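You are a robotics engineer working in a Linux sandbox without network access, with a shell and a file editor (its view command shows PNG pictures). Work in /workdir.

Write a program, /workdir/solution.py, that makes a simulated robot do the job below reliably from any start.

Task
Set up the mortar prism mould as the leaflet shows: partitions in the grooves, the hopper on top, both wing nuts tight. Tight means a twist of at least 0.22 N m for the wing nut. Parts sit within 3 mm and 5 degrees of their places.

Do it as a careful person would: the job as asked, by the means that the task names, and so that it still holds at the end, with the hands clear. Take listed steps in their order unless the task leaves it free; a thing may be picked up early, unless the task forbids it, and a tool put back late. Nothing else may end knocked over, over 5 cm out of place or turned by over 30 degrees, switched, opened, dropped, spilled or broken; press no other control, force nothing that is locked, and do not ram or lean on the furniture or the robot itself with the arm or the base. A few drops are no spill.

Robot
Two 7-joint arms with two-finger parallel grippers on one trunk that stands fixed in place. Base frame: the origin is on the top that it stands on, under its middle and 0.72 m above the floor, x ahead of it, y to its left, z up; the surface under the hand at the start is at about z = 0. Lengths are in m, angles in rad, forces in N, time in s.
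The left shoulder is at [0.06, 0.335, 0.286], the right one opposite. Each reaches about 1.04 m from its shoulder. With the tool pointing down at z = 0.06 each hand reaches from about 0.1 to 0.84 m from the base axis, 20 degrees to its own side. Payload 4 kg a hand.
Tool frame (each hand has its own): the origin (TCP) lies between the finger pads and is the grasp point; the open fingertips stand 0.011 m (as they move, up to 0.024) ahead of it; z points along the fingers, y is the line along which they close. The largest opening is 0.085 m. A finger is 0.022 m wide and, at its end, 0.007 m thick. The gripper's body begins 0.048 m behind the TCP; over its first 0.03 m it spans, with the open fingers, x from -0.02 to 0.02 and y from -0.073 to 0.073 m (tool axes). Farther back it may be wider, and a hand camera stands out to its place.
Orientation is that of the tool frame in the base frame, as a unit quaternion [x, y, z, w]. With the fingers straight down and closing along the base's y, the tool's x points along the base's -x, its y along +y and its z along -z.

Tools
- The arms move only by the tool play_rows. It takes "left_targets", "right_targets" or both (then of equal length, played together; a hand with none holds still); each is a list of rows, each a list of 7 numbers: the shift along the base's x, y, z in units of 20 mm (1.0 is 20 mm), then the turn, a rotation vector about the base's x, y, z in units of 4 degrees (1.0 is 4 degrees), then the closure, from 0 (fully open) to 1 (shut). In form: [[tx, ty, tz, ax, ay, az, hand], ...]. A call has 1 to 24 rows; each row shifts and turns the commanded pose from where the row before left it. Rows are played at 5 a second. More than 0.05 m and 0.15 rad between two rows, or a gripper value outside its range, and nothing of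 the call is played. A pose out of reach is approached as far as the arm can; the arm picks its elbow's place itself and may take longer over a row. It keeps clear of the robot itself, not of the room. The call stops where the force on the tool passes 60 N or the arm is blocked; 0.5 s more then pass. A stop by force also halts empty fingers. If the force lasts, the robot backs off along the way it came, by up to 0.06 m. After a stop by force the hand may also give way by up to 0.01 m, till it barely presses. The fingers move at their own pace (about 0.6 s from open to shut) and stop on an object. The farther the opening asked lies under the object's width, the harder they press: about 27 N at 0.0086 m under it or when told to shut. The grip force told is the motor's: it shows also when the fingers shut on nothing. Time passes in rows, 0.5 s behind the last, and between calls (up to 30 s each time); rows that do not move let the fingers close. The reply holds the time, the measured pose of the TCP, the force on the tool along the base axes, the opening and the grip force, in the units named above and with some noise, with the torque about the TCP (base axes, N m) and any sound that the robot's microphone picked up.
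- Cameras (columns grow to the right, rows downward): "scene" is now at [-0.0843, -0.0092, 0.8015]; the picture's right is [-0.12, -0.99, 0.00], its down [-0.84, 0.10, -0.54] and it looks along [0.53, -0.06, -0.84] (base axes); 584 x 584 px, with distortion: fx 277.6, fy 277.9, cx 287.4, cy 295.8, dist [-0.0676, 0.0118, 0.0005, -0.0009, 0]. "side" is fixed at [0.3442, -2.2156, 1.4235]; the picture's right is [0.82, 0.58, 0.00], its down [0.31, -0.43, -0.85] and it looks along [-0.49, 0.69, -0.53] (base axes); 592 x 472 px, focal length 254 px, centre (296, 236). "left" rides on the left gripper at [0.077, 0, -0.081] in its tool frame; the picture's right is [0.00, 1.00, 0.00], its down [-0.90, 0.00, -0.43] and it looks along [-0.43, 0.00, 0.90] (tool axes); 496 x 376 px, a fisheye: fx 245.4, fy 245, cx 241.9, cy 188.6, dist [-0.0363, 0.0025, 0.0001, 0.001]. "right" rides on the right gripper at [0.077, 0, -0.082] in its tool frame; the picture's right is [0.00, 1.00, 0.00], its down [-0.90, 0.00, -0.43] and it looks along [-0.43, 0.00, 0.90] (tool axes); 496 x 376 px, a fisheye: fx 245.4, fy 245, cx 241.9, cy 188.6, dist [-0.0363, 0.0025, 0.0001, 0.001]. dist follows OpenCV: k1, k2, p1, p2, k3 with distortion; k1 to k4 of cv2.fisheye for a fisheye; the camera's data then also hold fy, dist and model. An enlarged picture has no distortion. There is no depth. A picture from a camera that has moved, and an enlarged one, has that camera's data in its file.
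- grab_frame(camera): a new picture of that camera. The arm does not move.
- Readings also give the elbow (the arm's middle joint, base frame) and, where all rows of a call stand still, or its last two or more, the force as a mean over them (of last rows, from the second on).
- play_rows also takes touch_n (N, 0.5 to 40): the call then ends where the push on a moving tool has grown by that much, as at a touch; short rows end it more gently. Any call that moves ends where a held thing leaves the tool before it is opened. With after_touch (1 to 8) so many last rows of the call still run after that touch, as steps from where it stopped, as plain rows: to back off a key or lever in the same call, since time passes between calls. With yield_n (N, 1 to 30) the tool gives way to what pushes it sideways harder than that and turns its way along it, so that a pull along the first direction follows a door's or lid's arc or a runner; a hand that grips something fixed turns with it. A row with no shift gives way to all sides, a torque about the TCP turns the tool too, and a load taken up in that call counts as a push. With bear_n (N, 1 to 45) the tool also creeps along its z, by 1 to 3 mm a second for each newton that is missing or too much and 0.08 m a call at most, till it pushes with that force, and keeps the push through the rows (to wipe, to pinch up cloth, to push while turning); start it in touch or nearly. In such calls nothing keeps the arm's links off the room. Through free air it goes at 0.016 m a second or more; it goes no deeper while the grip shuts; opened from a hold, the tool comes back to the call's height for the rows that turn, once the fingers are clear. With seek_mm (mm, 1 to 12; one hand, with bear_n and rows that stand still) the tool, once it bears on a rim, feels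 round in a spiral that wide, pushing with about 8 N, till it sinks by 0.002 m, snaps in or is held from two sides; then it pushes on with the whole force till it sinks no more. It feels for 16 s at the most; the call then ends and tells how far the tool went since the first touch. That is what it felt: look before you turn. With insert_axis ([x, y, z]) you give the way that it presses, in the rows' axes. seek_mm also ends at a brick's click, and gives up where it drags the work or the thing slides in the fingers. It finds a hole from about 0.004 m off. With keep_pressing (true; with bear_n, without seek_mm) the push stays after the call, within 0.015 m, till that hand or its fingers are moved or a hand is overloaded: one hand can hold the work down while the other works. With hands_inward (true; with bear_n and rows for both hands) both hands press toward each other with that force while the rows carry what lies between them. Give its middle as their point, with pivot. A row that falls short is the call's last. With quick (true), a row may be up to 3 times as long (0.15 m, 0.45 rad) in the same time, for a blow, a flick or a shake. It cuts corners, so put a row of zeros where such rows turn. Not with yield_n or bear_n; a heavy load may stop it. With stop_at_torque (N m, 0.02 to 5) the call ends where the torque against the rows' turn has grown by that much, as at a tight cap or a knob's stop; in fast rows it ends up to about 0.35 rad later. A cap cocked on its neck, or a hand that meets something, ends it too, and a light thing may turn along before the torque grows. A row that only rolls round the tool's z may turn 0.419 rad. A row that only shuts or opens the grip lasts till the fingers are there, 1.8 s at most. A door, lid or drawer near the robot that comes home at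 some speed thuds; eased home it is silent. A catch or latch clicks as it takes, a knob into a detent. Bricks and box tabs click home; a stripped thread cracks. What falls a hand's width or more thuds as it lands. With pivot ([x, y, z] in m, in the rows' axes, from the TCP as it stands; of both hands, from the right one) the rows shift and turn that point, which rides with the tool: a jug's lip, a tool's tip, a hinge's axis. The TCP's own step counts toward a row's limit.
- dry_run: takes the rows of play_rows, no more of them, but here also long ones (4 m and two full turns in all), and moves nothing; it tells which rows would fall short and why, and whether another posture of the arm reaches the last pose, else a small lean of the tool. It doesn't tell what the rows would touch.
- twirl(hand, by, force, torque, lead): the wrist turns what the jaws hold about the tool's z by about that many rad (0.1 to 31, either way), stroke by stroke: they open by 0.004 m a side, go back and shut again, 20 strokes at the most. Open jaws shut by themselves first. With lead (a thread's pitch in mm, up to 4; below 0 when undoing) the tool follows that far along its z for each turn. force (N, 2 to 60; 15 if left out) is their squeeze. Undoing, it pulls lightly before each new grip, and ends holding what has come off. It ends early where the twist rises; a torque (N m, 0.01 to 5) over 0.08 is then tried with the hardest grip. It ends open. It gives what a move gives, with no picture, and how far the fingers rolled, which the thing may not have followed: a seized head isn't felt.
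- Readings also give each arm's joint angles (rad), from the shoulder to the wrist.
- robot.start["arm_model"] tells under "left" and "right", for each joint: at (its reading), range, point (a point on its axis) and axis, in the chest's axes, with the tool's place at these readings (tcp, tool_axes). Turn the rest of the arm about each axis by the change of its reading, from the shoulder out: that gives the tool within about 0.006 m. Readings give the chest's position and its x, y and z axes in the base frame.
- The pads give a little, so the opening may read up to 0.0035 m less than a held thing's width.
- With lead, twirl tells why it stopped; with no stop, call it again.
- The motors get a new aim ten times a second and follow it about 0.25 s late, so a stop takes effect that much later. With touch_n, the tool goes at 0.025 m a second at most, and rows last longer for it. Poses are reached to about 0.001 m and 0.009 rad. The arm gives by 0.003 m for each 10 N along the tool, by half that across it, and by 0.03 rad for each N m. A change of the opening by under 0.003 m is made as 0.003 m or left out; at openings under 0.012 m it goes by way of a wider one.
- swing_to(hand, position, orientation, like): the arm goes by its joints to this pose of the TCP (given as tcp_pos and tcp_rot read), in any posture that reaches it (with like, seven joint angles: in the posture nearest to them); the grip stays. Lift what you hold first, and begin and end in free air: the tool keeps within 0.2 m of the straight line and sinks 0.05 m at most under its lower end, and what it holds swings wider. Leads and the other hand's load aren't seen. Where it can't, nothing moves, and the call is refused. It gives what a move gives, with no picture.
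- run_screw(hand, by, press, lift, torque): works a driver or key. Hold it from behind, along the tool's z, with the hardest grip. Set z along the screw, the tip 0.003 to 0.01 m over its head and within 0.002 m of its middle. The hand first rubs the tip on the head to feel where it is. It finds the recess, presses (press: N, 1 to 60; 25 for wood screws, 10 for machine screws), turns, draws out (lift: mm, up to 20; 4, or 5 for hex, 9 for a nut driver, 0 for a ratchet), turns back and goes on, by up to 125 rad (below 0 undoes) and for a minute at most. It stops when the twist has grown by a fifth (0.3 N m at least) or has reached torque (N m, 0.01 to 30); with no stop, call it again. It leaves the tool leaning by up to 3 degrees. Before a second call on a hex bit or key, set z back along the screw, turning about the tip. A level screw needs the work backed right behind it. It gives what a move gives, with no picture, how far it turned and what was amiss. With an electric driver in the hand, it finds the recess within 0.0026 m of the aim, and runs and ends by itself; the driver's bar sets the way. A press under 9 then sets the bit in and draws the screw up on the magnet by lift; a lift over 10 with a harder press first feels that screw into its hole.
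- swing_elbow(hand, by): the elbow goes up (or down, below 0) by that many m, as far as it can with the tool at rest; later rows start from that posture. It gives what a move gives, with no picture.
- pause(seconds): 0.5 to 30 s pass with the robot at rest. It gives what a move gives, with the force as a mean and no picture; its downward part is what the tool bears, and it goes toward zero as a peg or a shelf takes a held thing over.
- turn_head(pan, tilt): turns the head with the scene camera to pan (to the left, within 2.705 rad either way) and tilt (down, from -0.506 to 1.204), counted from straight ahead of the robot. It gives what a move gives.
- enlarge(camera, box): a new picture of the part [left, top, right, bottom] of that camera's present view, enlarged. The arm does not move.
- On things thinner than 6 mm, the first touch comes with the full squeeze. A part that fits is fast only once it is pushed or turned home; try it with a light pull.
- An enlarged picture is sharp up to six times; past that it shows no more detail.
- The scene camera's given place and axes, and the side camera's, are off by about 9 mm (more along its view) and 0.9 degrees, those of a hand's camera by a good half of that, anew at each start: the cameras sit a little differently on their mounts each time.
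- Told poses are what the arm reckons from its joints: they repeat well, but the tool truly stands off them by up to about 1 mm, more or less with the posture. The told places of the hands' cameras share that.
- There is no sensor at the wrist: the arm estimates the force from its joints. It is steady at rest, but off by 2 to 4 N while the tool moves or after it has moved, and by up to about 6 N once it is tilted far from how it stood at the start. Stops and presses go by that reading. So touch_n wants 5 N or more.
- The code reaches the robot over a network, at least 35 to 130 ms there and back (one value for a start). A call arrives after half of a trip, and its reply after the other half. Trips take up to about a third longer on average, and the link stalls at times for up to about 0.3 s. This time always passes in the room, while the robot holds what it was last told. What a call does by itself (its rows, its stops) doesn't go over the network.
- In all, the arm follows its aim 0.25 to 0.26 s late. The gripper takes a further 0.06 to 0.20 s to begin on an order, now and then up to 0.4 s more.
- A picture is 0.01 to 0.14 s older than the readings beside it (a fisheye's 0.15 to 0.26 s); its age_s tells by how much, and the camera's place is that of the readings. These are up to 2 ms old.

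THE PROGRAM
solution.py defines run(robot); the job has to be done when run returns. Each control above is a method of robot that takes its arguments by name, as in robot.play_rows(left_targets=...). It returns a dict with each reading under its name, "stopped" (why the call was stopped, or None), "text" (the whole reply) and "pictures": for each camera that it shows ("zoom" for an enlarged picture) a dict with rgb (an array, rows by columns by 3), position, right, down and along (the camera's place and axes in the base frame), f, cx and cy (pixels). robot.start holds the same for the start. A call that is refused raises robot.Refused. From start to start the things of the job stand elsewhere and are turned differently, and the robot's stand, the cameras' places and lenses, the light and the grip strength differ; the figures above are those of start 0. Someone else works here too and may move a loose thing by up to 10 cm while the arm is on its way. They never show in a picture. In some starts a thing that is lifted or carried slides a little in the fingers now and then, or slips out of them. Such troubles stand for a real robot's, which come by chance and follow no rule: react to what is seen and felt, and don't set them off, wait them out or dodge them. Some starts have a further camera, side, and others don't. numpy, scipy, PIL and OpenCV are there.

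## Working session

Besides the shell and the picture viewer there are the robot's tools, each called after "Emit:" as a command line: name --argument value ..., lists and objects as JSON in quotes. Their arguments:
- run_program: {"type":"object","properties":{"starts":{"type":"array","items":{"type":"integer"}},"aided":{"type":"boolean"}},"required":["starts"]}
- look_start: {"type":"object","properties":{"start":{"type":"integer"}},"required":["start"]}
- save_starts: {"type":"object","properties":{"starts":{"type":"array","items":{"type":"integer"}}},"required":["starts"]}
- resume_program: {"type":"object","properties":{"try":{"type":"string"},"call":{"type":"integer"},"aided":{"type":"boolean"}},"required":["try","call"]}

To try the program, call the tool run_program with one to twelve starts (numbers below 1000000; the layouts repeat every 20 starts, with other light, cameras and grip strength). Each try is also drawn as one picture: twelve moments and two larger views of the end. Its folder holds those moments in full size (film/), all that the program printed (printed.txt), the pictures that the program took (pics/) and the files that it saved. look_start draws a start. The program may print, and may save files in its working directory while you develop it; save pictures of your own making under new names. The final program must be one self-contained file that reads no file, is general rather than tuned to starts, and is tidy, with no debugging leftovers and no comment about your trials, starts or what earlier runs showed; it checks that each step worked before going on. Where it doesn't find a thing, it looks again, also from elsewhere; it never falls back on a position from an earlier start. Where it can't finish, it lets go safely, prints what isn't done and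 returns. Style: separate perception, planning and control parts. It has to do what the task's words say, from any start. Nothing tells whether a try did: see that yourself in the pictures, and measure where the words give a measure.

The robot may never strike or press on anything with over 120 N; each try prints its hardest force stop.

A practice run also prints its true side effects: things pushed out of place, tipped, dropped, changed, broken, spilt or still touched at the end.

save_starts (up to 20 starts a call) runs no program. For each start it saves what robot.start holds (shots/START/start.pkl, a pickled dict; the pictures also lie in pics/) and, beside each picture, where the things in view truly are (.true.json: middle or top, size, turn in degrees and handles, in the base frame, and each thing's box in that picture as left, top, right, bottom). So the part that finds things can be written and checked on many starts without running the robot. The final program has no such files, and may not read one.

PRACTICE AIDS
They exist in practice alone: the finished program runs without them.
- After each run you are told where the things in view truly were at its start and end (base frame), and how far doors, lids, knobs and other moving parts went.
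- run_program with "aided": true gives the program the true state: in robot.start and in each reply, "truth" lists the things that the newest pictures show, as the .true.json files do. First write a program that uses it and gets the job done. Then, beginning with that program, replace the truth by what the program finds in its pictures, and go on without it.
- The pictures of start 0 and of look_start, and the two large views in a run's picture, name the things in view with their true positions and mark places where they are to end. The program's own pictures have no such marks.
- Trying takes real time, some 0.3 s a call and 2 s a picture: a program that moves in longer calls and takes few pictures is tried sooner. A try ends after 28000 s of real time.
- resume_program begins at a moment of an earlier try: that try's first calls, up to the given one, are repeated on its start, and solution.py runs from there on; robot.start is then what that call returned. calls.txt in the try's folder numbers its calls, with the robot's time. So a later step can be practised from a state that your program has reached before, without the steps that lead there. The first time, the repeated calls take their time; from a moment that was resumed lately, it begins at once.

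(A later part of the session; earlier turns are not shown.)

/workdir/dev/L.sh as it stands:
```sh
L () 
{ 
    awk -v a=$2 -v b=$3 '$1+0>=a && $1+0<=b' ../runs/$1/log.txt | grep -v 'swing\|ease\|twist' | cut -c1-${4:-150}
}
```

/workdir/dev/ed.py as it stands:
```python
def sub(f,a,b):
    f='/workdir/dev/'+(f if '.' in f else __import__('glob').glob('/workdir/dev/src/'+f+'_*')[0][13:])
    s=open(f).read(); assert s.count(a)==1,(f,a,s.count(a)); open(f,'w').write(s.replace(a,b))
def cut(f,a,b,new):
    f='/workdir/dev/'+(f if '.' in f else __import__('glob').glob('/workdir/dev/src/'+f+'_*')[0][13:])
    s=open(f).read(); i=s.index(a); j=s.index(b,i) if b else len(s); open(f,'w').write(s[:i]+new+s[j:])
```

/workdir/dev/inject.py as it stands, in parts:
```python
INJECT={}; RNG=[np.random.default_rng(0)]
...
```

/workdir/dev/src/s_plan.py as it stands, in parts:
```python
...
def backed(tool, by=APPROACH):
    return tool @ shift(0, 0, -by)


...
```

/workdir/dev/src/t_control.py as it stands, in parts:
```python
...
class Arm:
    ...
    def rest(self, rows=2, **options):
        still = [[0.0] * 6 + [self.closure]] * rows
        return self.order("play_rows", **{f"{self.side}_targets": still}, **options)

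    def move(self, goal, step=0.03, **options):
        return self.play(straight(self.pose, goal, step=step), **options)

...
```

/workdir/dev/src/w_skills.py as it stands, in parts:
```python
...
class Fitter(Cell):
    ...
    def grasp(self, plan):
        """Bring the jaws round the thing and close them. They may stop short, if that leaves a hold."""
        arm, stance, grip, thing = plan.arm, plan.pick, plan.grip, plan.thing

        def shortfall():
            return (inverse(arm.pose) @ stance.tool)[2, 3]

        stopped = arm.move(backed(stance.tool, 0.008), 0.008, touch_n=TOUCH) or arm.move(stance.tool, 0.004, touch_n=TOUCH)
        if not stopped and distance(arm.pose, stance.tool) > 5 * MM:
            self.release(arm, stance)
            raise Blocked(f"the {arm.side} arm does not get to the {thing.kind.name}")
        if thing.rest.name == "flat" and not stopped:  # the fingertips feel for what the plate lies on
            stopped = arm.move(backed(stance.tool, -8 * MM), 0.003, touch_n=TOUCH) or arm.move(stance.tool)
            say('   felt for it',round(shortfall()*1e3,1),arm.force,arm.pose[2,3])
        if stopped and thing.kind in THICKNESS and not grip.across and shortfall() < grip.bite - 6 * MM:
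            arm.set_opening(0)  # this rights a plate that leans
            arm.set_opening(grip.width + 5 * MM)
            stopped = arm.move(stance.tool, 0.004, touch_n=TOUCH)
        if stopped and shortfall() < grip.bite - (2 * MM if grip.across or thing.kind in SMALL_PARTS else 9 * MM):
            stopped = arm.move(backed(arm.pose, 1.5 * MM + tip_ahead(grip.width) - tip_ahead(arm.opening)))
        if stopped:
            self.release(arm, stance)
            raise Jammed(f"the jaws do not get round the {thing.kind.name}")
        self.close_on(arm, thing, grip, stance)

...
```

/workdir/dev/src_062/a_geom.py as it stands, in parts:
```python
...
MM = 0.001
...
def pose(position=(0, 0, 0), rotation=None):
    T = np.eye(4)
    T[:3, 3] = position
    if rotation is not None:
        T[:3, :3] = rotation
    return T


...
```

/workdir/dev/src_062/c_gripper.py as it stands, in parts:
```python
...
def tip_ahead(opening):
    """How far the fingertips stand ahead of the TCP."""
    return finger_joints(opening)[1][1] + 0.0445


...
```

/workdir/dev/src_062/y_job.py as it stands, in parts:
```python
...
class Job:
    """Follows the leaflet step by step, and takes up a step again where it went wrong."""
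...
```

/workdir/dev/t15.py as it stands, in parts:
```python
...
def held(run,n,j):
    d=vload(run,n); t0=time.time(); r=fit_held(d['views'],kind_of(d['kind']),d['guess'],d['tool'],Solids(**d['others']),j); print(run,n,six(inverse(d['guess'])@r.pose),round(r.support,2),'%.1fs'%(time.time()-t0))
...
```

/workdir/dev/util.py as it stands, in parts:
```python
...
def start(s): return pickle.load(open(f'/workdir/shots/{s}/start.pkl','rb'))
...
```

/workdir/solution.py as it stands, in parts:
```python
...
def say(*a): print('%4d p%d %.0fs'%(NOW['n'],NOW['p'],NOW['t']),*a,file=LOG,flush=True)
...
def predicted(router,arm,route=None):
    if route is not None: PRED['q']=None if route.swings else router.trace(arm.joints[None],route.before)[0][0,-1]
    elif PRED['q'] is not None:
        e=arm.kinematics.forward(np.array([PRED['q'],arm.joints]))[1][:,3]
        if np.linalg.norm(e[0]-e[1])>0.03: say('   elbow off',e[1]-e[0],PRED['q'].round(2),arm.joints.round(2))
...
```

```bash
cd /workdir/dev; python3 - <<'E'
from ed import *
sub('w','''            stopped = arm.move(backed(arm.pose, 1.5 * MM + tip_ahead(grip.width) - tip_ahead(arm.opening)))
''','''            advance = tip_ahead(grip.width) - tip_ahead(arm.opening)  # the fingertips go ahead as they close
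            stopped = arm.move(backed(arm.pose, advance + (-1.5 if flat else 1.5) * MM))
''')
sub('w','''        if thing.rest.name == "flat" and not stopped:''','''        if flat and not stopped:''')
sub('w','''        arm, stance, grip, thing = plan.arm, plan.pick, plan.grip, plan.thing

        def shortfall''','''        arm, stance, grip, thing = plan.arm, plan.pick, plan.grip, plan.thing
        flat = thing.rest.name == "flat"

        def shortfall''')
E
source L.sh; F='grep -v misfit\|mould\|seated'; L 064_start291 400 420 200 | $F; echo; L 064_start280 1035 1120 200| $F; echo;  L 064_start292 400 590 200| $F
```

```text
 414 p65 1210s SETBACK Jammed('the jaws do not close on the partition as planned')

1037 p198 1944s      truth [] [0.202 0.129 0.   ]
1037 p198 1944s ----
1047 p199 1964s  see wing nut upright (0.2015 0.1296 0.0100) 159 s0.94 was [ 0.6 -0.4 -0.   0.  -0.  -3.1]
1047 p199 1964s PLAN right slot pitch0 roll-0 bite10 open34 c2.0
1055 p199 1975s SETBACK Lost('the jaws do not close on the wing nut as planned')
1102 p211 2055s    replan [ 1.344  0.349  0.757  1.538 -0.241  1.351 -0.297]
1112 p215 2066s survey wing nut upright (0.2304 0.2046 0.0099) 155 s0.69
1112 p215 2066s ----
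1118 p216 2081s  see wing nut upright (0.2290 0.2060 0.0100) 159 s0.95 was [ 1.8 -0.7  0.1  0.   0.   4.5]
1118 p216 2081s PLAN right slot pitch0 roll-0 bite10 open34 c2.2

 400 p75 577s SETBACK Lost('the wing nut slipped out of the jaws')
 431 p83 623s    elbow off [-0.0372 -0.0073  0.0503] [ 0.64  1.15  2.14  1.91 -0.95  1.91 -1.64] [ 0.71  1.02  2.01  1.91 -0.89  1.74 -1.77]
 434 p84 626s    elbow off [-0.0379  0.0146  0.0525] [ 1.2   1.15  2.11  1.88 -0.97  1.9  -1.98] [ 1.28  1.    1.98  1.88 -0.9   1.72 -2.1 ]
 437 p85 631s    elbow off [-0.009   0.0117  0.0285] [ 1.35  1.15  1.86  1.41 -1.18  1.9  -2.69] [ 1.36  1.08  1.75  1.4  -1.09  1.81 -2.74]
 453 p91 649s survey wing nut lying (0.4992 0.1343 0.0085) 141 s0.74; wing nut lying (0.4620 -0.2635 0.0093) -42 s0.72
 453 p91 649s ----
 459 p92 661s  see wing nut lying (0.4619 -0.2631 0.0089) -41 s0.95 was [-0.5  0.2 -0.2 -0.3 16.3  0.9]
 463 p93 664s  see wing nut lying (0.4614 -0.2629 0.0089) -41 s0.94 was [-0.5 -0.2  0.   0.   4.8  0.1]
 467 p94 668s  see wing nut lying (0.4620 -0.2630 0.0089) -41 s0.95 was [ 0.6  0.3 -0.  -0.  11.6 -0.4]
 467 p94 668s PLAN right -> wing nut upright (0.4120 -0.2280 0.0100) -131 s1.00 pitch-25 roll-0 bite4 open29 c6.0
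 472 p94 676s   grasp w=0.0132 20.1
 478 p95 684s   held [ 1.  -0.3  0.4 -0.5 -1.6  4.1] 0.93 113
 480 p95 688s   down [ 423.  -245.9   26.1 -120.2  -24.3    8.5] [0.5 2.3 1.4] 0.0132
 484 p96 691s      truth [([0.414, -0.23, 0.013], -134.0, 0)] [ 0.412 -0.228  0.   ]
 484 p96 691s ----
 488 p97 696s  see wing nut upright (0.4147 -0.2307 0.0100) 45 s0.93 was [  0.3   3.8   0.    0.    0.  176.1]
 488 p97 696s PLAN right slot pitch0 roll-0 bite10 open34 c1.6
 493 p97 703s   grasp w=0.0181 19.9
 500 p98 711s   held [-0.   0.4  0.7  0.1 -0.9  0.7] 0.94 145
 503 p99 714s   held [ 0.1  0.1 -0.3 -0.1 -0.5 -0. ] 0.96 142
 505 p99 716s   lowered [-0.3  0.2  0.6 -0.2  0.2  0.3] [-0.2  0.   0.4]
 507 p99 722s started [  0.9   0.4   0.6   0.3   0.  -45.5] 0.0168 [ 4.  -0.1  0.3] [0.0, 0.14, 0.11]
 512 p100 727s ----
 519 p101 747s  see wing nut lying (0.4988 0.1332 0.0090) 141 s0.94 was [-0.4  1.1  0.5  0.  -2.7  0. ]
 519 p101 747s PLAN left -> wing nut upright (0.4960 0.3180 0.0100) 141 s1.00 pitch10 roll-8 bite4 open29 c5.7
 527 p101 759s SETBACK Lost('the jaws do not close on the wing nut as planned')
 563 p110 809s    elbow off [-0.0348  0.0097  0.0533] [ 1.24  1.26  2.18  2.06 -0.98  1.91 -2.11] [ 1.31  1.12  2.05  2.07 -0.94  1.73 -2.22]
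 572 p111 832s    elbow off [0.0201 0.0219 0.0055] [ 1.24  0.46  0.62  1.7  -0.3   1.07  2.36] [ 1.09  0.43  0.4   1.7  -0.18  1.05  2.24]
 590 p117 854s survey wing nut lying (0.4977 0.2130 0.0087) 100 s0.70
 590 p117 854s ----
```

```bash
cd /workdir/dev; source L.sh; F='grep -v misfit\|mould\|seated'; L 064_start291 60 120 130 | $F | awk 'NR<12 || NR%4==0' | head -50; L 064_start291 180 290 170 | $F | tail -32; L 064_start291 380 470 170 | $F; grep -h stroke ../runs/064_start29[35]/log.txt | cut -c1-140 | awk 'NR%3==0'; grep -h "elbow (" ../runs/064_*/log.txt | wc -l
```

```text
  68 p20 91s survey end plate upright (0.3378 0.2978 0.0252) -0 s0.85; end plate upright (0.2415 0.4298 0.0259) -0 s0.83; partitio
  68 p20 91s ----
  77 p22 115s  see end plate upright (0.3367 0.2971 0.0245) -0 s0.91 was [-1.  -0.8 -0.7 -0.5  0.3  0.2]
  77 p22 115s PLAN left slot pitch-35 roll0 bite20 open30 c2.6
  82 p22 122s   grasp w=0.0141 19.7
  89 p23 130s   held [ 0.7 -1.1  1.1  0.2  0.1 -0.1] 0.91 229
  92 p24 132s   held [ 0.1  0.2 -0.  -0.1 -0.1  0.1] 0.91 231
  94 p24 135s   lowered [-0.7  0.1  0.2  0.2  0.1  0.4] [ 0.8  1.5 -3. ]
  99 p25 140s ----
 110 p27 160s  see end plate upright (0.2414 0.4290 0.0259) -0 s0.94 was [-0.  -0.8  0.  -0.7  0.1  0.1]
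 110 p27 160s PLAN left -> end plate upright (0.3325 0.1071 0.0320) -0 s1.00 pitch-12 roll0 bite20 open30 c6.4
 115 p27 170s   grasp w=0.0141 19.8
 180 p27 746s    pull 33.1 [ 1.4  0.1 -8.1] 11.3
 182 p27 767s    pull 34.7 [ 3.1  0.2 -8.7] 11.3
 184 p27 788s    pull 36.0 [ 2.5  0.3 -7.7] 11.3
 186 p27 810s    pull 37.3 [ 2.6  0.3 -7.4] 11.3
 188 p27 831s    pull 38.7 [ 2.7  0.2 -7.3] 11.3
 190 p27 853s    pull 40.3 [ 3.7  0.4 -8.3] 11.3
 192 p27 874s    pull 42.5 [ 0.7  0.5 -3.1] 11.3
 193 p27 875s    pull 44.6 [ 1.6  0.9 -4.8] 11.3
 194 p27 878s    lowered end [179.8 429.9  45.6 171.6  -0.9 -53.8] [-0.7  0.4 -0.2]
 200 p28 885s  see end plate askew (0.1775 0.4381 0.0359) -5 s0.82 was [-67.2   8.3   4.9  -5.3   0.   -4.3]
 200 p28 885s    slid -67.2 8.3 [-28.7  -0.6  23.1   0.    0.2  -0.2]
 201 p28 888s   grasp w=0.0141 19.8
 205 p29 891s   held [-0.6 -0.2  5.2 -0.9 -5.4  0.3] 0.7 236
 206 p29 894s   ! play_rows stopped in row 8 (left hand): the held thing left the tool; the commanded pose is now the measured one
 206 p29 894s SETBACK Lost('the end plate slipped out of the jaws')
 260 p45 964s survey end plate askew (0.3173 0.2641 0.0191) -141 s0.88; partition upright (0.4841 0.4459 0.0193) -121 s0.86; partition upright (0.3013 0.5651 0.0200) -0 s
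 260 p45 964s   TRUE partition plate [0.338, 0.391, 0.025] 0.0 19 ('upright', array([-1.,  7., -1.]))
 260 p45 964s   TRUE grooved end plate [0.317, 0.264, 0.02] -141.0 90 ('askew', array([ 0.,  0., -1.]))
 260 p45 964s ----
 268 p47 981s  see end plate flat (0.3167 0.2632 0.0199) -141 s0.95 was [ 1.1  0.3  0.8 -0.   0.7 -0. ]
 268 p47 981s PLAN left edges pitch12 roll-0 bite12 open56 c8.5
 273 p47 988s    felt for it -4.0 [-0.1  1.2  4.5] 0.033
 275 p47 990s    edges -0.1 [-1.1  1.2  2. ] 0.0371
 276 p47 991s   grasp w=0.0399 19.6
 282 p47 1002s    elbow off [-0.0111 -0.0329 -0.0022] [-0.34  0.33 -0.05  2.32 -0.91  1.    1.21] [-0.59  0.35 -0.36  2.32 -0.85  0.92  1.12]
 282 p47 1002s   offer left [ 362.5 -112.9  139.6  135.    -0.1    0.3] [ 0.   0.8 -0.9  2.1 -0.1  0.  -0.5] [-0.6  0.3 -0.4  2.3 -0.8  0.9  1.1] [ 15.   -0.   26.5   0. 
 284 p48 1003s   offered [-1.1 -0.7  0.5 -0.7  0.1  0.1] 0.99 233
 286 p48 1005s   offer left [ 362.6 -112.9  139.6  135.    -0.1    0.3] [ 0.   0.8 -0.9  2.1 -0.1  0.  -0.5] [-0.6  0.4 -0.4  2.3 -0.9  0.9  1.2] [ 17.5  -0.   26.5   0. 
 289 p48 1010s   grasp w=0.0141 19.5
 289 p48 1010s   taken [ 0.1  0.7 -0.4 -0.1  0.1 -0. ] [ 1.4 -3.9  0.3] [-1.1  0.3 -4.1]
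 380 p63 1146s ----
 390 p65 1162s  see partition upright (0.3383 0.3969 0.0239) -0 s0.77 was [ 1.2 -1.6 -0.3 -4.4 -0.   0.1]
 390 p65 1162s PLAN left slot pitch0 roll-3 bite20 open26 c1.2
 414 p65 1210s SETBACK Jammed('the jaws do not close on the partition as planned')
 535 p95 818s stroke 2 10 [ 332.646  -219.6851  111.4052] 180 0.0179 [ 3.7 -1.3  1.1] [0.26, 0.13, 0.06]
 549 p95 849s stroke 5 10 [ 332.646  -219.6851  111.4052] 181 0.0168 [2.8 3.7 1.1] [-0.09, 0.37, 0.09]
 563 p95 881s stroke 8 10 [ 332.646  -219.6851  111.4052] 180 0.0165 [ 3.   1.4 -2.3] [-0.15, 0.59, 0.14]
 591 p99 929s stroke 1 10 [333.7335  35.3616 111.4052] 180 0.0179 [-2.2  2.3  1. ] [0.05, 0.13, 0.19]
 606 p99 962s stroke 4 10 [333.7335  35.3616 111.4052] 180 0.0179 [-2.8  2.1  0.4] [-0.07, -0.05, 0.03]
 621 p99 995s stroke 7 10 [333.7335  35.3616 111.4052] 180 0.0179 [-1.2  1.9  0.2] [-0.12, 0.24, 0.09]
 637 p99 1030s stroke 10 10 [333.7335  35.3616 111.4052] 180 0.0176 [-4.1  0.5  0.9] [-0.08, 0.03, -0.01]
 707 p103 1117s stroke 1 -1 [ 332.6473 -220.6098  111.4052] 54 0.0179 [ 1.8 -0.7  1. ] [0.14, 0.39, 0.67]
 540 p93 811s stroke 1 9 [ 332.9244 -221.0525  111.4052] 180 0.018 [0.1 6.3 0.4] [-0.08, 0.2, -0.05]
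 553 p93 840s stroke 4 9 [ 332.9244 -221.0525  111.4052] 180 0.018 [ 0.5  7.  -0.1] [-0.02, 0.06, -0.14]
 566 p93 869s stroke 7 9 [ 332.9244 -221.0525  111.4052] 181 0.018 [0.2 2.8 0.2] [0.19, 0.09, -0.19]
 594 p97 918s stroke 1 9 [333.4308  36.157  111.4052] 180 0.018 [ 0.4  3.  -0.7] [0.06, -0.11, 0.12]
 610 p97 952s stroke 4 9 [333.4308  36.157  111.4052] 180 0.018 [-2.1  3.2 -0.7] [0.11, -0.04, 0.11]
 626 p97 986s stroke 7 9 [333.4308  36.157  111.4052] 180 0.018 [-3.1  3.4 -1.4] [0.08, -0.16, 0.03]
 645 p97 1031s stroke 10 9 [333.4308  36.157  111.4052] 180 0.018 [-2.5  2.  -1.3] [0.12, -0.02, 0.06]
 702 p101 1108s stroke 1 -1 [ 332.6296 -221.6248  111.4052] 180 0.0168 [-1.2  7.   0.1] [-0.02, -0.01, 0.14]
82
```

```bash
cd /workdir/dev; cat inject.py stress1.py lim.py; head -c 600 layouts.py; cat build.sh; sed -n 70,120p hooks.py; grep -n "say(\|truth(\|predicted(\|six(" src/*.py | cut -c1-110
```

```text
INJECT={}; RNG=[np.random.default_rng(0)]
_travel=Arm.travel
def travel(self,poses,still_clear):
    k=self.held and self.held.kind.name
    if k and INJECT.get(k) and len(poses)>2:
        INJECT[k]-=1; n=RNG[0].integers(0,len(poses)+1)
        if n: _travel(self,poses[:n],still_clear)
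        say('INJECT',k,n,len(poses),six(self.part)); held,self.held=self.held,None
        self.set_opening(self.opening+.008); self.rest(2); self.held=held; self.set_opening(0)
    return _travel(self,poses,still_clear)
Arm.travel=travel
_survey=Cell.survey
def survey(self):
    _survey(self)
    if 'truth' in self.link.robot.start and self.scene.mishaps:
        seen={}
        for k,x in sorted(NOW['truth'].items()):
            if k[0]>NOW['p']-14 and 'roller' not in x['name'] and 'leaflet' not in x['name']: seen[(x['name'],tuple(np.round(x['centre'],2)))]=x
        for x in seen.values():
            t=min([t for t in self.scene.things+self.scene.assembled()[1:] if t.kind.name in x['name']],key=lambda t:np.linalg.norm(t.place-x['centre']),default=None)
            e=t and (t.place-x['centre']+(0,0,.014*(t.kind is HOPPER)))*1e3
            if t is None or np.abs(e[:2]).max()>5 or abs(e[2])>5+8*(t.kind is NUT) or x.get('tilt') and 'plate' in x['name']: say('  TRUE',x['name'],x['centre'],x['yaw'],x.get('tilt'),t and (t.rest.name,e.round()))
Cell.survey=survey

INJECT.update({'hopper':1,'sleeve':1}); LIMIT=1800
def _no_tighten(self): raise RuntimeError('all placed')
Job.tighten=_no_tighten
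_run0=run
def run(robot):
    RNG[0]=np.random.default_rng(int(np.asarray(robot.start['pictures']['scene']['rgb']).sum())); _run0(robot)
LIMIT=2600
HOPPERS= {0: [0.473, -0.386], 1: [0.356, -0.428], 2: [0.352, -0.32], 3: [0.427, -0.37], 4: [0.319, -0.387], 5: [0.398, -0.375], 6: [0.264, -0.324], 7: [0.372, -0.408], 8: [0.38, -0.373], 9: [0.249, -0.144], 10: [0.284, -0.379], 11: [0.258, -0.172], 12: [0.308, -0.31], 13: [0.426, -0.358], 14: [0.318, -0.323], 15: [0.305, -0.388], 16: [0.277, -0.342], 17: [0.35, -0.35], 18: [0.274, -0.172], 19: [0.377, -0.183]}
def layout(robot):
    c=[x['centre'][:2] for x in robot.start['truth'] if 'hopper' in x['name']][0]
    return min(HOPPERS,key=lambda s:np.hypot(*np.subtract(HOPPERS[s],c)))
#!/bin/bash
cd /workdir/dev; cat src/[a-y]_*.py "$@" > ../solution.py; python3 -m py_compile ../solution.py; date
def checkpoint(f):
    sc=f.scene
    pickle.dump(dict(room=sc.room.__dict__,base=slim_thing(sc.base),things=[slim_thing(t) for t in sc.things],slots=[(s.seat,s.thing and slim_thing(s.thing)) for s in sc.slots],spots=(sc.spots,sc.elbow_room),arms=[(a.mount.error,a.base_frame,a.parked_body.__dict__) for a in f.arms],n=NOW['n']),open('state%04d.pkl'%NOW['n'],'wb'))
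def restore(f,path):
    d=pickle.load(open(path,'rb')); sc=f.scene
    sc.room=Solids(**d['room']); sc.base=fat_thing(*d['base']); sc.things=[fat_thing(*t) for t in d['things']]; sc.spots,sc.elbow_room=d['spots']; NOW['n']=d['n']
    for s,(seat,t) in zip(sc.slots,d['slots']): s.seat,s.thing=seat,t and fat_thing(*t)
    for a,(e,b,pb) in zip(f.arms,d['arms']): a.mount.error,a.base_frame,a.parked_body=e,b,Spheres(**pb)
_go=Cell.go
def go(self,arm,goals,then=()):
    try: _go(self,arm,goals,then)
    except Setback:
        pickle.dump(dict(side=arm.side,q=arm.joints,pose=arm.pose,goals=goals,then=then,solids=(BENCH+self.scene.obstacles()).__dict__,other=arm.other.body().__dict__,hand=arm.hand().__dict__),open('go%04d.pkl'%NOW['n'],'wb')); raise
Cell.go=go
_move=Job.move
def move(self,*a): checkpoint(self.fitter); say('----'); _move(self,*a)
Job.move=move
_run=run
def run(robot):
    try:
        for c in ('left','right','scene'):
            if c not in robot.start.setdefault('pictures',{}): robot.start['pictures'][c]=robot.grab_frame(camera=c)['pictures'][c]
        _run(robot); say('END')
    except Exception: say(traceback.format_exc())
src/h_parts.py:258:    say('  seated?', kind.name, round(fit.support, 2), fit.count)
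src/t_control.py:148:            say('   elbow',(x,y,z),self.reading('elbow'))
src/v_survey.py:32:            say('  ease',arm.joints.round(1))
src/v_survey.py:47:                say('   refused',arm.joints.round(1),joints.round(1))
src/v_survey.py:56:            say('   narrow or way out',bool(way_out))
src/v_survey.py:67:            predicted(router, arm, route)
src/v_survey.py:71:                    return predicted(router, arm)
src/v_survey.py:73:            say('   replan', arm.joints)
src/w_skills.py:90:            say('   felt for it',round(shortfall()*1e3,1),arm.force,arm.pose[2,3])
src/w_skills.py:108:            if opening: say('   edges',round(excess*1e3,1),arm.force,arm.pose[2,3])
src/w_skills.py:139:            say('   pull',round(distance(start,arm.pose)*1e3,1),arm.force-idle,round(most,
src/w_skills.py:153:            say('   slid',round(along*1e3,1),round(aside*1e3,1),six(inverse(plate.pose@gri
src/w_skills.py:166:        say('   lowered end',six(arm.pose),arm.force)
src/w_skills.py:215:        say('  down',six(arm.pose),arm.force,arm.opening)
src/w_skills.py:217:        truth(self.link,plan.result.kind.name,plan.result.pose)
src/w_skills.py:248:            say('  offer',giver.side,six(giver.pose),giver.joints.round(1),taker.joints.ro
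src/w_skills.py:257:        say('  taken',six(inverse(plan.pick.tool)@taker.pose),taker.force,giver.force)
src/w_skills.py:274:        say('   nosed',six(inverse(entry)@arm.part),arm.force,arm.reading('moment'))
src/w_skills.py:289:            say('   felt',six(inverse(lifted(goal, slot.depth))@arm.part),arm.force,arm.re
src/w_skills.py:303:            say('   seek from', round((arm.part[2, 3] - goal[2, 3])*1e3,1))
src/w_skills.py:317:        say('started',six(inverse(pose(seat[:3,3]))@arm.part),arm.opening,arm.force,arm.re
src/w_skills.py:328:            say('   stuck',six(inverse(seat)@arm.part))
src/w_skills.py:335:        say('   pushed',six(inverse(seat)@arm.part),arm.force)
src/w_skills.py:375:                say('   twist',round(turned_since(start,arm.pose)/DEG,1),arm.opening,arm.t
src/w_skills.py:402:            say('stroke',count,free,tool[:3,3]*1e3,round(turned/DEG),arm.opening,arm.force
src/w_skills.py:430:        truth(self.link,'nut');truth(self.link,'sleeve')
src/y_job.py:112:                say('SETBACK', repr(setback))
```

```bash
cd /workdir/dev; python3 - <<'E'
from ed import *
sub('v','''                    return predicted(router, arm)
''','''                    predicted(router, arm)
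                    return
''')
sub('w',"if opening: say('   edges',round(excess*1e3,1),arm.force,arm.pose[2,3])","say('   edges',round(excess*1e3,1),arm.force,arm.pose[2,3]) if opening else 0")
E
cat > final.sh <<'E'
#!/bin/bash
cd /workdir/dev; cat src/[a-y]_*.py | grep -vE '^\s*(say|truth|predicted)\(' > ../solution.py; python3 -m py_compile ../solution.py; grep -nE 'say\(|truth|predicted|six\(' ../solution.py; wc -l ../solution.py; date
E
chmod +x final.sh; ./final.sh; cat src/a_geom.py src/h_parts.py src/i_askew.py
```

```text
3271 ../solution.py
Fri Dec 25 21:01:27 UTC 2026
import contextlib
import copy
import functools
import heapq
import itertools

import cv2
import numpy as np
from scipy import ndimage
from scipy.optimize import least_squares
from scipy.spatial.transform import Rotation

# ======================================================================
# Geometry: poses are 4 x 4 matrices, lengths in m, angles in rad
# ======================================================================

MM = 0.001
DEG = np.pi / 180
X, Y, Z = np.eye(3)


def unit(v):
    v = np.asarray(v, float)
    return v / np.maximum(np.linalg.norm(v, axis=-1, keepdims=True), 1e-12)


def wrap(angle, period=2 * np.pi):
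    return (angle + period / 2) % period - period / 2


def pose(position=(0, 0, 0), rotation=None):
    T = np.eye(4)
    T[:3, 3] = position
    if rotation is not None:
        T[:3, :3] = rotation
    return T


def shift(x=0.0, y=0.0, z=0.0):
    return pose((x, y, z))


def turn(axis, angle):
    return pose(rotation=Rotation.from_rotvec(unit(axis) * angle).as_matrix())


def flat_pose(x, y, z, yaw):
    return shift(x, y, z) @ turn(Z, yaw)


def small_motion(six):
    """The pose for a shift and a rotation vector."""
    return pose(six[:3], Rotation.from_rotvec(six[3:6]).as_matrix())


def inverse(T):
    return pose(-T[:3, :3].T @ T[:3, 3], T[:3, :3].T)


def apply(T, points):
    return np.asarray(points, float) @ T[:3, :3].T + T[:3, 3]


def moved(T, by):
    """T shifted along the base axes."""
    return pose(by) @ T


def rotation_between(A, B):
    """The rotation vector, in base axes, that turns pose A into pose B."""
    return Rotation.from_matrix(B[:3, :3] @ A[:3, :3].T).as_rotvec()


def distance(A, B):
    return float(np.linalg.norm(A[:3, 3] - B[:3, 3]))


def angle_between(A, B):
    return float(np.linalg.norm(rotation_between(A, B)))


def blend(A, B, share):
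    R = Rotation.from_rotvec(share * rotation_between(A, B)).as_matrix() @ A[:3, :3]
    return pose(A[:3, 3] + share * (B[:3, 3] - A[:3, 3]), R)


def yaw_of(T):
    return float(np.arctan2(T[1, 0], T[0, 0]))


def tilt_of(T):
    """The angle between the pose's z and the vertical."""
    return float(np.arccos(np.clip(T[2, 2], -1, 1)))


# The tool pointing down, with its camera on the side of the base's +x.
DOWN = turn(X, np.pi)


def colour_share(views, colour, points):
    """For a two-dimensional array of points, the share of the views that show a colour there."""
    votes = np.zeros((*points.shape[:2], 2))
    for view in views:
        layers = np.dstack([getattr(view.colours, colour) & view.clear, view.clear]).astype(np.float32)
        steepness = (view.eye[2] - points[..., 2]) / np.linalg.norm(points - view.eye, axis=2)
        votes += steepness[..., None] ** 4 * sample(layers, view.project(points))
    return (votes[..., 0] / (votes[..., 1] + 0.02)).astype(np.float32)


class ColourSlice:
    """A slice through the room at some height over the ground, with each cell's share of a colour.

    The views agree only where a surface of that colour truly lies at that height.
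    """

    STEP = 0.002

    def __init__(self, views, colour, height, base, solids):
        xs, ys = np.arange(-0.05, 0.8, self.STEP), np.arange(-0.8, 0.8, self.STEP)
        self.cells = np.stack(np.broadcast_arrays(xs[:, None], ys[None], height), axis=2)
        self.cells[..., 2] += ground_at(base, self.cells)
        self.share, self.base, self.solids = colour_share(views, colour, self.cells), base, solids

    def vacant(self, point):
        return within_reach(point) and self.solids.gaps(point[None] - 0.006 * Z).min() > 3 * MM

    def bars(self, length, width, least=0.35):
        """Level frames of the bars of about that size, with x along them, the clearest first."""
        size = int(np.hypot(*self.share.shape))
        middle = np.array(self.share.shape[::-1]) / 2
        along, across = round(length / self.STEP) | 1, round(width / self.STEP) | 1
        flank, end = across // 2 + 4, along // 2 + 6
        peaks = []
        for angle in np.arange(0, 180, 3.0):
            M = cv2.getRotationMatrix2D(tuple(middle), angle, 1.0)
            M[:, 2] += size / 2 - middle
            turned = cv2.warpAffine(self.share, M, (size, size))
            strip, cap = cv2.blur(turned, (3, along)), cv2.blur(turned, (across, 5))
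            score = (cv2.blur(turned, (across, along))
                     - 0.5 * (np.roll(strip, flank, axis=1) + np.roll(strip, -flank, axis=1))
                     - 0.1 * (np.roll(cap, end, axis=0) + np.roll(cap, -end, axis=0)))
            back = cv2.invertAffineTransform(M)
            for row, column in np.argwhere((score > least) & (score >= cv2.dilate(score, disc(3)))):
                y, x = back @ (column, row, 1) * self.STEP + self.cells[0, 0, [1, 0]]
                peaks.append((score[row, column], x, y, np.arctan2(back[0, 1], back[1, 1])))
        frames, taken = [], Solids()
        spine = np.linspace(-0.45, 0.45, 31)[:, None] * length * X
        for _, x, y, yaw in sorted(peaks, reverse=True):
            frame = flat_pose(x, y, self.cells[0, 0, 2] + ground_at(self.base, (x, y, 0)), yaw)
            if self.vacant(frame[:3, 3]) and taken.gaps(apply(frame, spine)).min(initial=1) > 4 * MM:
                frames.append(frame)
                taken += box(-length / 2, length / 2, -width / 2, width / 2, -1, 1).at(frame)
        return frames


def nearest_views(views, place, count=4):
    """The views that show a place from nearest."""
    showing = [view for view in views if view.sees(place[None])[0]]
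    return sorted(showing, key=lambda view: np.linalg.norm(view.eye - place))[:count]


def steel_at_top(views, plate):
    """The share of steel along the long and the short sides of a plate's top face: just inside, and just outside."""
    hx, hy, hz = np.abs(plate.rest.shape.points).max(axis=0)
    xs, ys = np.linspace(4 * MM - hx, hx - 4 * MM, 40), np.linspace(2.5 * MM - hy, hy - 2.5 * MM, 40)
    sides = [lattice(xs[::2], [-hy - out, hy + out], [hz]) for out in (-2 * MM, 2.5 * MM)]
    ends = [lattice([-hx - out, hx + out], ys[::2], [hz]) for out in (-3 * MM, 4 * MM)]
    return colour_share(views, "steel", apply(plate.frame, sides + ends)).mean(axis=1)


def still_there(views, plate):
    """Whether steel shows where the top face of a level plate was seen before."""
    return plate.rest.name != "askew" and steel_at_top(nearest_views(views, plate.place), plate)[0] > 0.45


def plate_guesses(frame, lying, ground):
    """Every way in which a plate could make a bar at that frame."""
    return [Thing(kind, rest, flat_pose(*frame[:2, 3], ground + rest.height, yaw_of(frame) + yaw), 0, ground)
            for kind in (PARTITION, END_PLATE) for rest in kind.rests if rest.name == lying
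            for yaw in np.arange(0, rest.period - 1, np.pi)]


def find_level_plates(views, base, fixed):
    groups, plates = [], []
    for lying, height, width in (("upright", PLATE_HEIGHT + 2.5 * MM, 0.009), ("flat", 0.012, 0.037)):
        bars = ColourSlice(views, "steel", height, base, fixed).bars(0.166, width)
        groups += [plate_guesses(frame, lying, ground_at(base, frame[:3, 3])) for frame in bars]
    for rivals in groups:
        others = fixed + union(other[0].solids for other in groups if other is not rivals)
        near = nearest_views(views, rivals[0].place)
        fits = [rival.fitted(near, 0.006, others) for rival in rivals]
        for fit in fits:
            fit.score = (fit.score + steel_at_top(near, fit) @ (0.5, -0.5, 0.5, -0.5)) / 2
        plates.append(max(fits, key=lambda fit: fit.score))
    return plates


def best_fit(views, rivals, reach, others):
    """Fit the likelier of the silhouette matches to the edges, and keep the best by both measures."""
    rivals = sorted(rivals, key=lambda rival: -rival.score)
    rivals = [rival for rival in rivals[:5] if rival.score > rivals[0].score - 0.12]
    fits = [rival.fitted(views, reach, others) for rival in rivals]
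    for fit, rival in zip(fits, rivals):
        fit.score = (2 * fit.score + rival.score) / 3
    return max(fits, key=lambda fit: fit.score, default=None)


def find_coloured(views, kind, base, others, ground=None):
    """The hoppers, sleeves or nuts that at least two views agree on; on the bench or base plate, or at a given height."""
    sightings = [poses for view in views for poses in find_by_colour(view, kind, ground, base) if poses[0].score > 0.5]
    sightings = [poses for poses in sightings if others.gaps(poses[0].place[None] + 0.01 * Z).min() > 3 * MM]
    sightings.sort(key=lambda poses: -poses[0].score)
    size, found = np.abs(kind.shape.points[:, :2]).max(), []
    while sightings and len(found) < kind.count + 3:
        first = sightings[0][0]
        agreeing = [poses for poses in sightings if distance(poses[0].frame, first.frame) < 0.4 * size + 0.007]
        sightings = [poses for poses in sightings if distance(poses[0].frame, first.frame) > size + 0.007]
        if len(agreeing) > 1:
            rivals = [thing for poses in agreeing[:2] for thing in poses[:3]]
            found.append(best_fit(nearest_views(views, first.place), rivals, 0.003 + 0.03 * size, others))
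    return found


def apart(things):
    """The things without those that are poorer sightings of another."""
    return [thing for thing in things
            if not any(other.score > thing.score and distance(other.frame, thing.frame) < 0.018 for other in things)]


def find_parts(views, base, fixed, wanted, mishaps, unmoved):
    """The loose parts. Of look-alikes, those near the base plate are taken to be its own."""

    def likeliest(found):
        def merit(thing):
            return thing.score - max(distance(thing.frame, base.frame) - 0.5, 0)

        found = sorted((thing for thing in found if merit(thing) > 0.48), key=merit, reverse=True)
        return [thing for kind in PARTS for thing in [t for t in found if t.kind is kind][:wanted[kind] + 1]]

    plates = wanted[END_PLATE] + wanted[PARTITION]
    found = find_plates(views, base, fixed, plates, mishaps, unmoved) if plates else []
    things = likeliest(plate if wanted[plate.kind] else askew(PARTITION, plate.pose, plate.score) for plate in found)
    for kind in (HOPPER, SLEEVE, NUT):
        others = fixed + union(thing.solids for thing in things)
        found = find_coloured(views, kind, base, others) if wanted[kind] else []
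        if kind is HOPPER and wanted[kind] and mishaps and all(thing.score < SURE for thing in found):
            found += filter(None, [find_fallen_hopper(views, others)])
        if kind in SMALL_PARTS and mishaps and sum(thing.score > SURE for thing in found) < wanted[kind]:
            found = apart(found + [thing for ground in LEDGES for thing in find_coloured(views, kind, base, others, ground)
                                   if on_ledge(views, thing, base, others)])
        things += likeliest(found)[:wanted[kind]]
    return things


def recognise_plate(views, thing, others):
    """A plate as close views show it. It may be of the other kind, lean, or have been pushed along."""
    def best_of(rivals):
        fits = [rival.fitted(views, 0.01, others).fitted(views, 0.003, others) for rival in rivals]
        return max(fits, key=lambda fit: fit.score + 0.03 * (fit.kind is thing.kind) - 0.08 * (fit.rest.name == "askew"))

    def level(plate):
        return plate_guesses(plate.frame, "upright" if abs(plate.pose[2, 2]) > 0.7 else "flat", plate.ground)

    def in_any_way(plate):
        turns = (PARTITION, np.eye(4)), (END_PLATE, np.eye(4)), (END_PLATE, HALF_TURN)
        found = best_of([plate] + level(plate))
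        if found.score < CERTAIN or found.rest.name == "askew":
            found = best_of([found] + [askew(kind, found.pose @ S @ turn(X, lean * DEG)) for kind, S in turns for lean in (0, -15, 15)])
        return best_of([found] + level(found)) if found.rest.name == "askew" else found

    found = in_any_way(thing)
    if found.score < CERTAIN:
        pushed = best_of(Thing(thing.kind, thing.rest, thing.frame @ shift(along * MM), 0, thing.ground) for along in range(-60, 61, 12))
        found = max(found, in_any_way(pushed), key=lambda fit: fit.score - distance(fit.frame, thing.frame))
    return found


def recognise(views, thing, others):
    """A thing as close views show it, or None if it is not about where it was."""
    kind, frame = thing.kind, thing.frame
    if kind in THICKNESS:
        found = recognise_plate(views, thing, others)
    elif kind is HOPPER:
        found = thing.fitted(views, 0.01, others).fitted(views, 0.003, others)
    else:
        near = [poses for poses in find_by_colour(views[-1], kind, thing.ground) if distance(poses[0].frame, frame) < 0.03]
        rivals = min(near, key=lambda poses: distance(poses[0].frame, frame), default=[])
        fits = filter(None, [best_fit(views, rivals, 0.002, others), thing.fitted(views, 0.004, others)])
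        found = max((fit.fitted(views, 0.001, others) for fit in fits), key=lambda fit: fit.score)
    return found if found.score > 0.5 else None


def fit_held(views, kind, guess, tool, others, jolted=False):
    """The fit of a part in the jaws, where it may have slid down or swung between the pads.

    A partition is seen edge on, which tells little of its swing; unless jolted, it is taken to be as it was grasped.
    """
    across = tool[:3, 1]
    level = unit(np.cross(across, Z))
    pads = pose(guess[:3, 3], np.c_[level, across, np.cross(level, across)])
    in_pads = inverse(pads) @ guess
    shape = Group([(kind.shape, in_pads)])
    swings = jolted or kind is not PARTITION
    sideways = 3 * MM if jolted or kind in (END_PLATE, HOPPER) else MM
    sigma = [sideways, MM, 4 * MM, 0.012, 0.1 if swings else 0.002, 0.05 if kind is NUT else 0.012]
    starts = [lifted(pads, -sunk * MM) for sunk in (0, 4, 8, 12)]
    if kind is NUT and tilt_of(guess) < 0.2:
        starts += [start @ turn(Z, yaw * DEG) for start in starts for yaw in (-22, 22)]
        sigma[5] = 0.3
    fits = [fit_shape(views, shape, start, sigma, 0.002, others, prior=pads) for start in starts]
    if jolted or swings and max(fit.support for fit in fits) < 0.75:
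        starts = [lifted(pads, -sunk * MM) @ turn(Y, angle * DEG) for angle in (-5, 5, -10, 10, -15, 15) for sunk in (-4, 0, 5)]
        fits += [fit_shape(views, shape, start, sigma, 0.003, others, prior=pads) for start in starts]
    best = max(fits, key=lambda fit: fit.support * min(fit.count / (0.7 * fits[0].count + 1), 1) - 4 * distance(fit.pose, pads))
    best = fit_shape(views, shape, best.pose, sigma, 0.0015, others, prior=pads)
    best.pose = best.pose @ in_pads
    return best


def fit_offered(view, kind, guess, others):
    """The fit of a plate that the other hand holds out by its edges; it may have slid or rolled there."""
    sigma = [5 * MM, 4 * MM, 3 * MM, 0.15, 0.03, 0.06]
    starts = [lifted(guess, -sunk * MM) @ turn(X, roll * DEG) for sunk in (0, 5) for roll in (0, -15, 15, -30, 30)]
    fits = [fit_shape([view], kind.shape, start, sigma, 0.004, others, prior=guess) for start in starts]
    return max(fits, key=lambda fit: fit.support - 0.2 * angle_between(fit.pose, guess))


def fit_mould(views, scene, guess, kind):
    """The frame of the base plate, by what shows of that which guides a kind of part: the grooves, or the pins and studs."""
    sigma = [MM, MM, 0.5 * MM, 0.002, 0.002, 0.005]
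    shape = scene.mould() if kind is PARTITION else BASE.shape
    screens = union(thing.solids for thing in scene.assembled()[1:] if kind is not PARTITION)
    fit = fit_shape(views, shape, guess, sigma, 0.002, screens.at(guess @ inverse(scene.base.frame)))
    return fit.pose if fit.support > 0.4 else guess


def misfit(kind, part, seat):
    """How far a part is from its seat: in place, and in turn. A nut may be anywhere along its thread."""
    if kind is NUT:
        seat = lifted(seat, np.clip(part[2, 3] - seat[2, 3], -NUT_TRAVEL, 0))
    if kind in SMALL_PARTS:
        return distance(part, seat), min(tilt_of(part), np.pi - tilt_of(part))
    return distance(part, seat), min(angle_between(part @ S, seat) for S in symmetries(kind, flips=True))


def find_seated(views, scene, frame, slot, guesses):
    """The part that sits right in a slot, or None; and its pose for these views' arm, whose `frame` of the base plate is given."""
    kind = slot.kind
    frame = fit_mould([view.hiding(kind.shape.solids.at(guesses[0])) for view in views], scene, frame, kind)
    back, others = scene.base.frame @ inverse(frame), scene.mould().solids.at(frame)
    sigma = [1.5 * MM, 1.5 * MM, MM, 0.01, 0.01, 0.2 if kind is NUT else 0.01]
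    fit = max((fit_shape(views, kind.shape, guess, sigma, 0.003, others) for guess in guesses), key=lambda fit: fit.support)
    thing = standing(kind, back @ fit.pose)
    off, turned = misfit(kind, thing.pose, scene.seat(slot))
    say('  seated?', kind.name, round(fit.support, 2), fit.count)
    return thing if fit.support > 0.65 and off < 3.5 * MM and turned < 3 * DEG else None, fit.pose


# ======================================================================
# Perception: parts that have fallen and lie askew
# ======================================================================

SURE, CERTAIN, FALL_REACH = 0.7, 0.83, 0.22


class ColourField:
    """For one view, how far points show outside the patches of a colour (below 0: inside)."""

    def __init__(self, view, colour):
        mask = getattr(view.colours, colour)
        outside, inside = (ndimage.distance_transform_edt(~(m & view.clear)) for m in (mask, ~mask))
        self.view, self.layers = view, np.dstack([outside - inside, view.clear]).astype(np.float32)

    def at(self, poses, points):
        """For each pose and each point that it carries: that distance in m, and whether the point shows."""
        placed = points @ poses[:, :3, :3].transpose(0, 2, 1) + poses[:, None, :3, 3]
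        pixels, shows = np.moveaxis(sample(self.layers, self.view.project(placed)), 2, 0)
        return pixels * np.linalg.norm(poses[:, None, :3, 3] - self.view.eye, axis=2) / self.view.f[0], shows


def plate_match(fields, kind, poses, blur):
    """How well a plate at each pose explains the patches of steel: 1 at best.

    Only the faces that mirror the ceiling look like steel; the others take the colour of what they stand on.
    """
    half, normals = np.abs(kind.shape.points).max(axis=0), np.array([Y, Z, -Y, -Z])
    corners = normals + np.roll(normals, -1, axis=0)
    points = half * np.concatenate([corners[:, None] + np.linspace(-0.9, 0.9, 6)[:, None] * X,
                                    normals[:, None] + np.array([-1, 1, -0.8, -0.3, 0.3, 0.8])[:, None] * X], axis=1)
    faces = normals @ poses[:, :3, :3].transpose(0, 2, 1)
    gain, total = 0, 0
    for field in fields:
        sight = unit(field.view.eye - poses[:, None, :3, 3])
        facing = (faces * sight).sum(axis=2)
        bright = (facing > 0.1) & (2 * facing * faces[..., 2] - sight[..., 2] > 0.1)
        off, shows = (a.reshape(len(poses), 4, -1) for a in field.at(poses, points.reshape(-1, 3)))
        weights = np.repeat(np.dstack([bright ^ np.roll(bright, -1, axis=1), 3 * bright, bright]), (6, 2, 4), axis=2) * shows
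        off[..., 8:] = np.maximum(off[..., 8:], 0)
        gain += (weights * (np.exp(-0.5 * (off / blur) ** 2) - 0.5 * (off > 2 * blur))).sum(axis=(1, 2))
        total += weights.sum(axis=(1, 2))
    return gain / np.maximum(total, 8 * len(fields))


def hopper_match(fields, kind, poses, blur):
    """The share of a hopper at each pose that shows within the patches of its colour."""
    votes = [field.at(poses, kind.spheres.centres[::6]) for field in fields]
    gain = sum(shows * np.exp(-0.5 * (np.maximum(off, 0) / blur) ** 2) for off, shows in votes)
    return gain.mean(axis=1) / np.maximum(sum(shows for _, shows in votes).mean(axis=1), 0.4 * len(fields))


def climb(match, start, spread):
    """The pose near `start` that matches best, and its match. `spread` is for the shifts in the base's axes and the turns in its own."""
    random, middle, spread = np.random.default_rng(0), np.zeros(6), np.diag(spread)
    for blur in np.geomspace(6 * MM, 1.5 * MM, 8):
        steps = middle + random.standard_normal((160, 6)) @ spread
        poses = np.tile(start, (len(steps), 1, 1))
        poses[:, :3, 3] += steps[:, :3]
        poses[:, :3, :3] = start[:3, :3] @ Rotation.from_rotvec(steps[:, 3:]).as_matrix()
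        scores = match(poses, blur)
        best = steps[np.argsort(-scores)[:20]]
        middle = best.mean(axis=0)
        spread = np.linalg.cholesky(np.cov(best.T) + 0.15 * spread.T @ spread).T
    return scores.max(), poses[scores.argmax()]


def askew(kind, part, score=0.0):
    """The thing for a part at any pose."""
    frame = flat_pose(*part[:3, 3], yaw_of(part))
    rest = Rest("askew", kind.shape, inverse(frame) @ part, part[2, 3], 2 * np.pi, (4 * MM, 0.12, 0.04))
    return Thing(kind, rest, frame, score)


def fit_askew(views, kind, starts, spread, others):
    """The part that shows near one of the starts, in whatever way it lies."""
    fields = [ColourField(view, kind.colour or "steel") for view in views]

    def match(poses, blur):
        placed = kind.spheres.centres[::9] @ poses[:, :3, :3].transpose(0, 2, 1) + poses[:, None, :3, 3]
        sunk = np.minimum(near.gaps(placed.reshape(-1, 3)).min(axis=0).reshape(len(poses), -1), 0).mean(axis=1)
        return (hopper_match if kind is HOPPER else plate_match)(fields, kind, poses, blur) + sunk / (2 * MM)

    near = BENCH + others.only(others.gaps(starts[0][None, :3, 3])[:, 0] < 0.15)
    peaks = sorted((climb(match, start, spread) for start in starts), key=lambda peak: -peak[0])
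    fits = [askew(kind, part @ S).fitted(views, 0.005, others) for score, part in peaks[:4] if score > peaks[0][0] - 0.15
            for S in (np.eye(4), turn(Z, np.pi))[:1 + (kind is END_PLATE)]]
    fits = [askew(kind, fit.pose, (fit.score + match(fit.pose[None], 2 * MM)[0]) / 2) for fit in fits]
    return max(fits, key=lambda fit: fit.score)


def unexplained(views, points, solids):
    """The share of the lines of sight through the points that meet none of the solids on their way to the bench."""
    eyes = [view.eye for view in views]
    return np.mean([~solids.hide(eye + (points - eye) * eye[2] / (eye[2] - points[:, 2:]), eye) for eye in eyes])


def find_fallen_plates(views, base, fixed, sure, mishaps):
    """Plates in any attitude, other than the sure ones, near the places of the mishaps."""
    found, spine = [], np.linspace(-0.07, 0.07, 8)[:, None] * X
    for height in (0.012, 0.03, 0.05, 0.08):
        others = fixed + union(plate.solids for plate in sure + [plate for plate in found if plate.score > SURE])
        pale = above_base(others, base).grown(5 * MM)
        for frame in ColourSlice(views, "steel", height, base, others).bars(0.166, 0.028, 0.3):
            near = nearest_views(views, frame[:3, 3], 6)
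            if (np.linalg.norm((mishaps - frame[:3, 3])[:, :2], axis=1).min() < FALL_REACH
                    and unexplained(near, apply(frame, spine), pale) > 0.2):
                starts = [lifted(frame, -0.006) @ turn(X, roll) for roll in np.arange(8) * np.pi / 8]
                found += [fit_askew(near, kind, starts, [0.012, 0.012, 0.012, 0.15, 0.12, 0.1], others) for kind in THICKNESS]
    return found


def overlap(thing, solids):
    """The share of a thing that lies within the solids."""
    return (solids.gaps(apply(thing.pose, thing.kind.spheres.centres)).min(axis=0) < 0).mean()


def above_base(solids, base):
    return solids.only(solids.gaps(base.place[None] + BASE_TOP / 2 * Z)[:, 0] > 0)


def find_plates(views, base, fixed, count, mishaps, unmoved):
    """The plates that stand or lie level. Too few are made up from those known to be unmoved, then from those that lie askew."""
    level = find_level_plates(views, base, fixed)
    taken = above_base(fixed, base) + union(plate.solids.grown(2 * MM) for plate in level if plate.score > SURE)
    missed = [Thing(plate.kind, plate.rest, plate.frame, SURE, plate.ground) for plate in unmoved if overlap(plate, taken) < 0.2]
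    level += missed[:max(count - sum(plate.score > SURE for plate in level), 0)]
    sure = [plate for plate in level if plate.score >= SURE]
    fallen = find_fallen_plates(views, base, fixed, sure, np.array(mishaps)) if mishaps and len(sure) < count else []
    plates = []
    for plate in sorted(level + fallen, key=lambda plate: -plate.score - 0.05 * (plate in level)):
        others = above_base(fixed, base) + union(other.solids for other in plates)
        middles = apply(plate.pose, plate.kind.spheres.centres)
        if overlap(plate, others) < 0.2 and (plate in level or borne(plate, others) and unexplained(
                nearest_views(views, plate.place, 6), middles, others.grown(3 * MM)) > 0.15):
            plates.append(plate)
    return [askew(plate.kind, plate.pose, plate.score) if propped(plate) else plate for plate in plates]


def propped(plate):
    """Whether a plate that was fitted as lying flat rests on something other than the ground."""
    return plate.rest.name == "flat" and (plate.place[2] > plate.ground + plate.rest.height + 3 * MM or tilt_of(plate.frame) > 0.08)


def find_fallen_hopper(views, others):
    """The hopper in any attitude and at any height, or None."""
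    sightings = [(poses[0], view.eye) for view in views for poses in find_by_colour(view, HOPPER)]
    sightings = sorted(sightings, key=lambda sighting: -sighting[0].score)[:3]
    starts = [moved(thing.frame, (eye - thing.place) * height / eye[2]) for thing, eye in sightings for height in (0.01, 0.05, 0.09)]
    if starts:
        return fit_askew(nearest_views(views, starts[0][:3, 3], 6), HOPPER, starts, [0.02, 0.02, 0.02, 0.25, 0.2, 0.15], others)
    return None


def on_ledge(views, thing, base, solids):
    """Whether something bears a small part at the height of its underside: one of the solids, or low clutter on the bench."""
    foot = np.array([*thing.place[:2], thing.ground])
    if thing.ground > BASE_TOP:
        return solids.gaps(foot[None]).min() < 5 * MM
    ring = [turn(Z, angle)[:3, 0] * 0.03 + foot for angle in np.arange(24) * np.pi / 12]
    return not ground_at(base, foot) and colour_share(views, "bench", np.array([ring])).mean() < 0.3


def borne(thing, others):
    """Whether something can bear the thing: the bench, low clutter or one of the other solids."""
    return thing.points[:, 2].min() < 0.02 or others.gaps(thing.points).min() < 4 * MM
```

```bash
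cd /workdir/dev; cat > stress2.py <<'E'

LIMIT=2300; WHEN={}
def _no_tighten(self): raise RuntimeError('all placed')
Job.tighten=_no_tighten
_travel2=Arm.travel
def travel2(self,poses,still_clear):
    k=self.held and self.held.kind.name
    if k in WHEN and len(poses)>2:
        WHEN[k]-=1
        if WHEN[k]<0: del WHEN[k]; INJECT[k]=1
    return _travel2(self,poses,still_clear)
Arm.travel=travel2
_run0=run
def run(robot):
    r=RNG[0]=np.random.default_rng(int(np.asarray(robot.start['pictures']['scene']['rgb']).sum()))
    top={'end plate':2,'partition':4,'hopper':1,'sleeve':4,'wing nut':5}
    for k in r.choice(list(top),2,replace=False,p=[.15,.35,.15,.15,.2]): WHEN[str(k)]=r.integers(0,top[k])
    say('WHEN',WHEN); _run0(robot)
E
./build.sh hooks.py layouts.py inject.py stress2.py; export OMP_NUM_THREADS=1; timeout 300 python3 t7.py 1 2>&1 | tail -15 | cut -c1-150
```

```text
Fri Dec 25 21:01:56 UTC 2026
1 21s eR p-35|eR p35|pL r4|pL p-12|pL p25|pL p-25 r-21 c5.7|hR|sL|sR|st(0.29,-0.31)wR|wL|st(0.29,-0.31)wR p25 c7.5|wL
```

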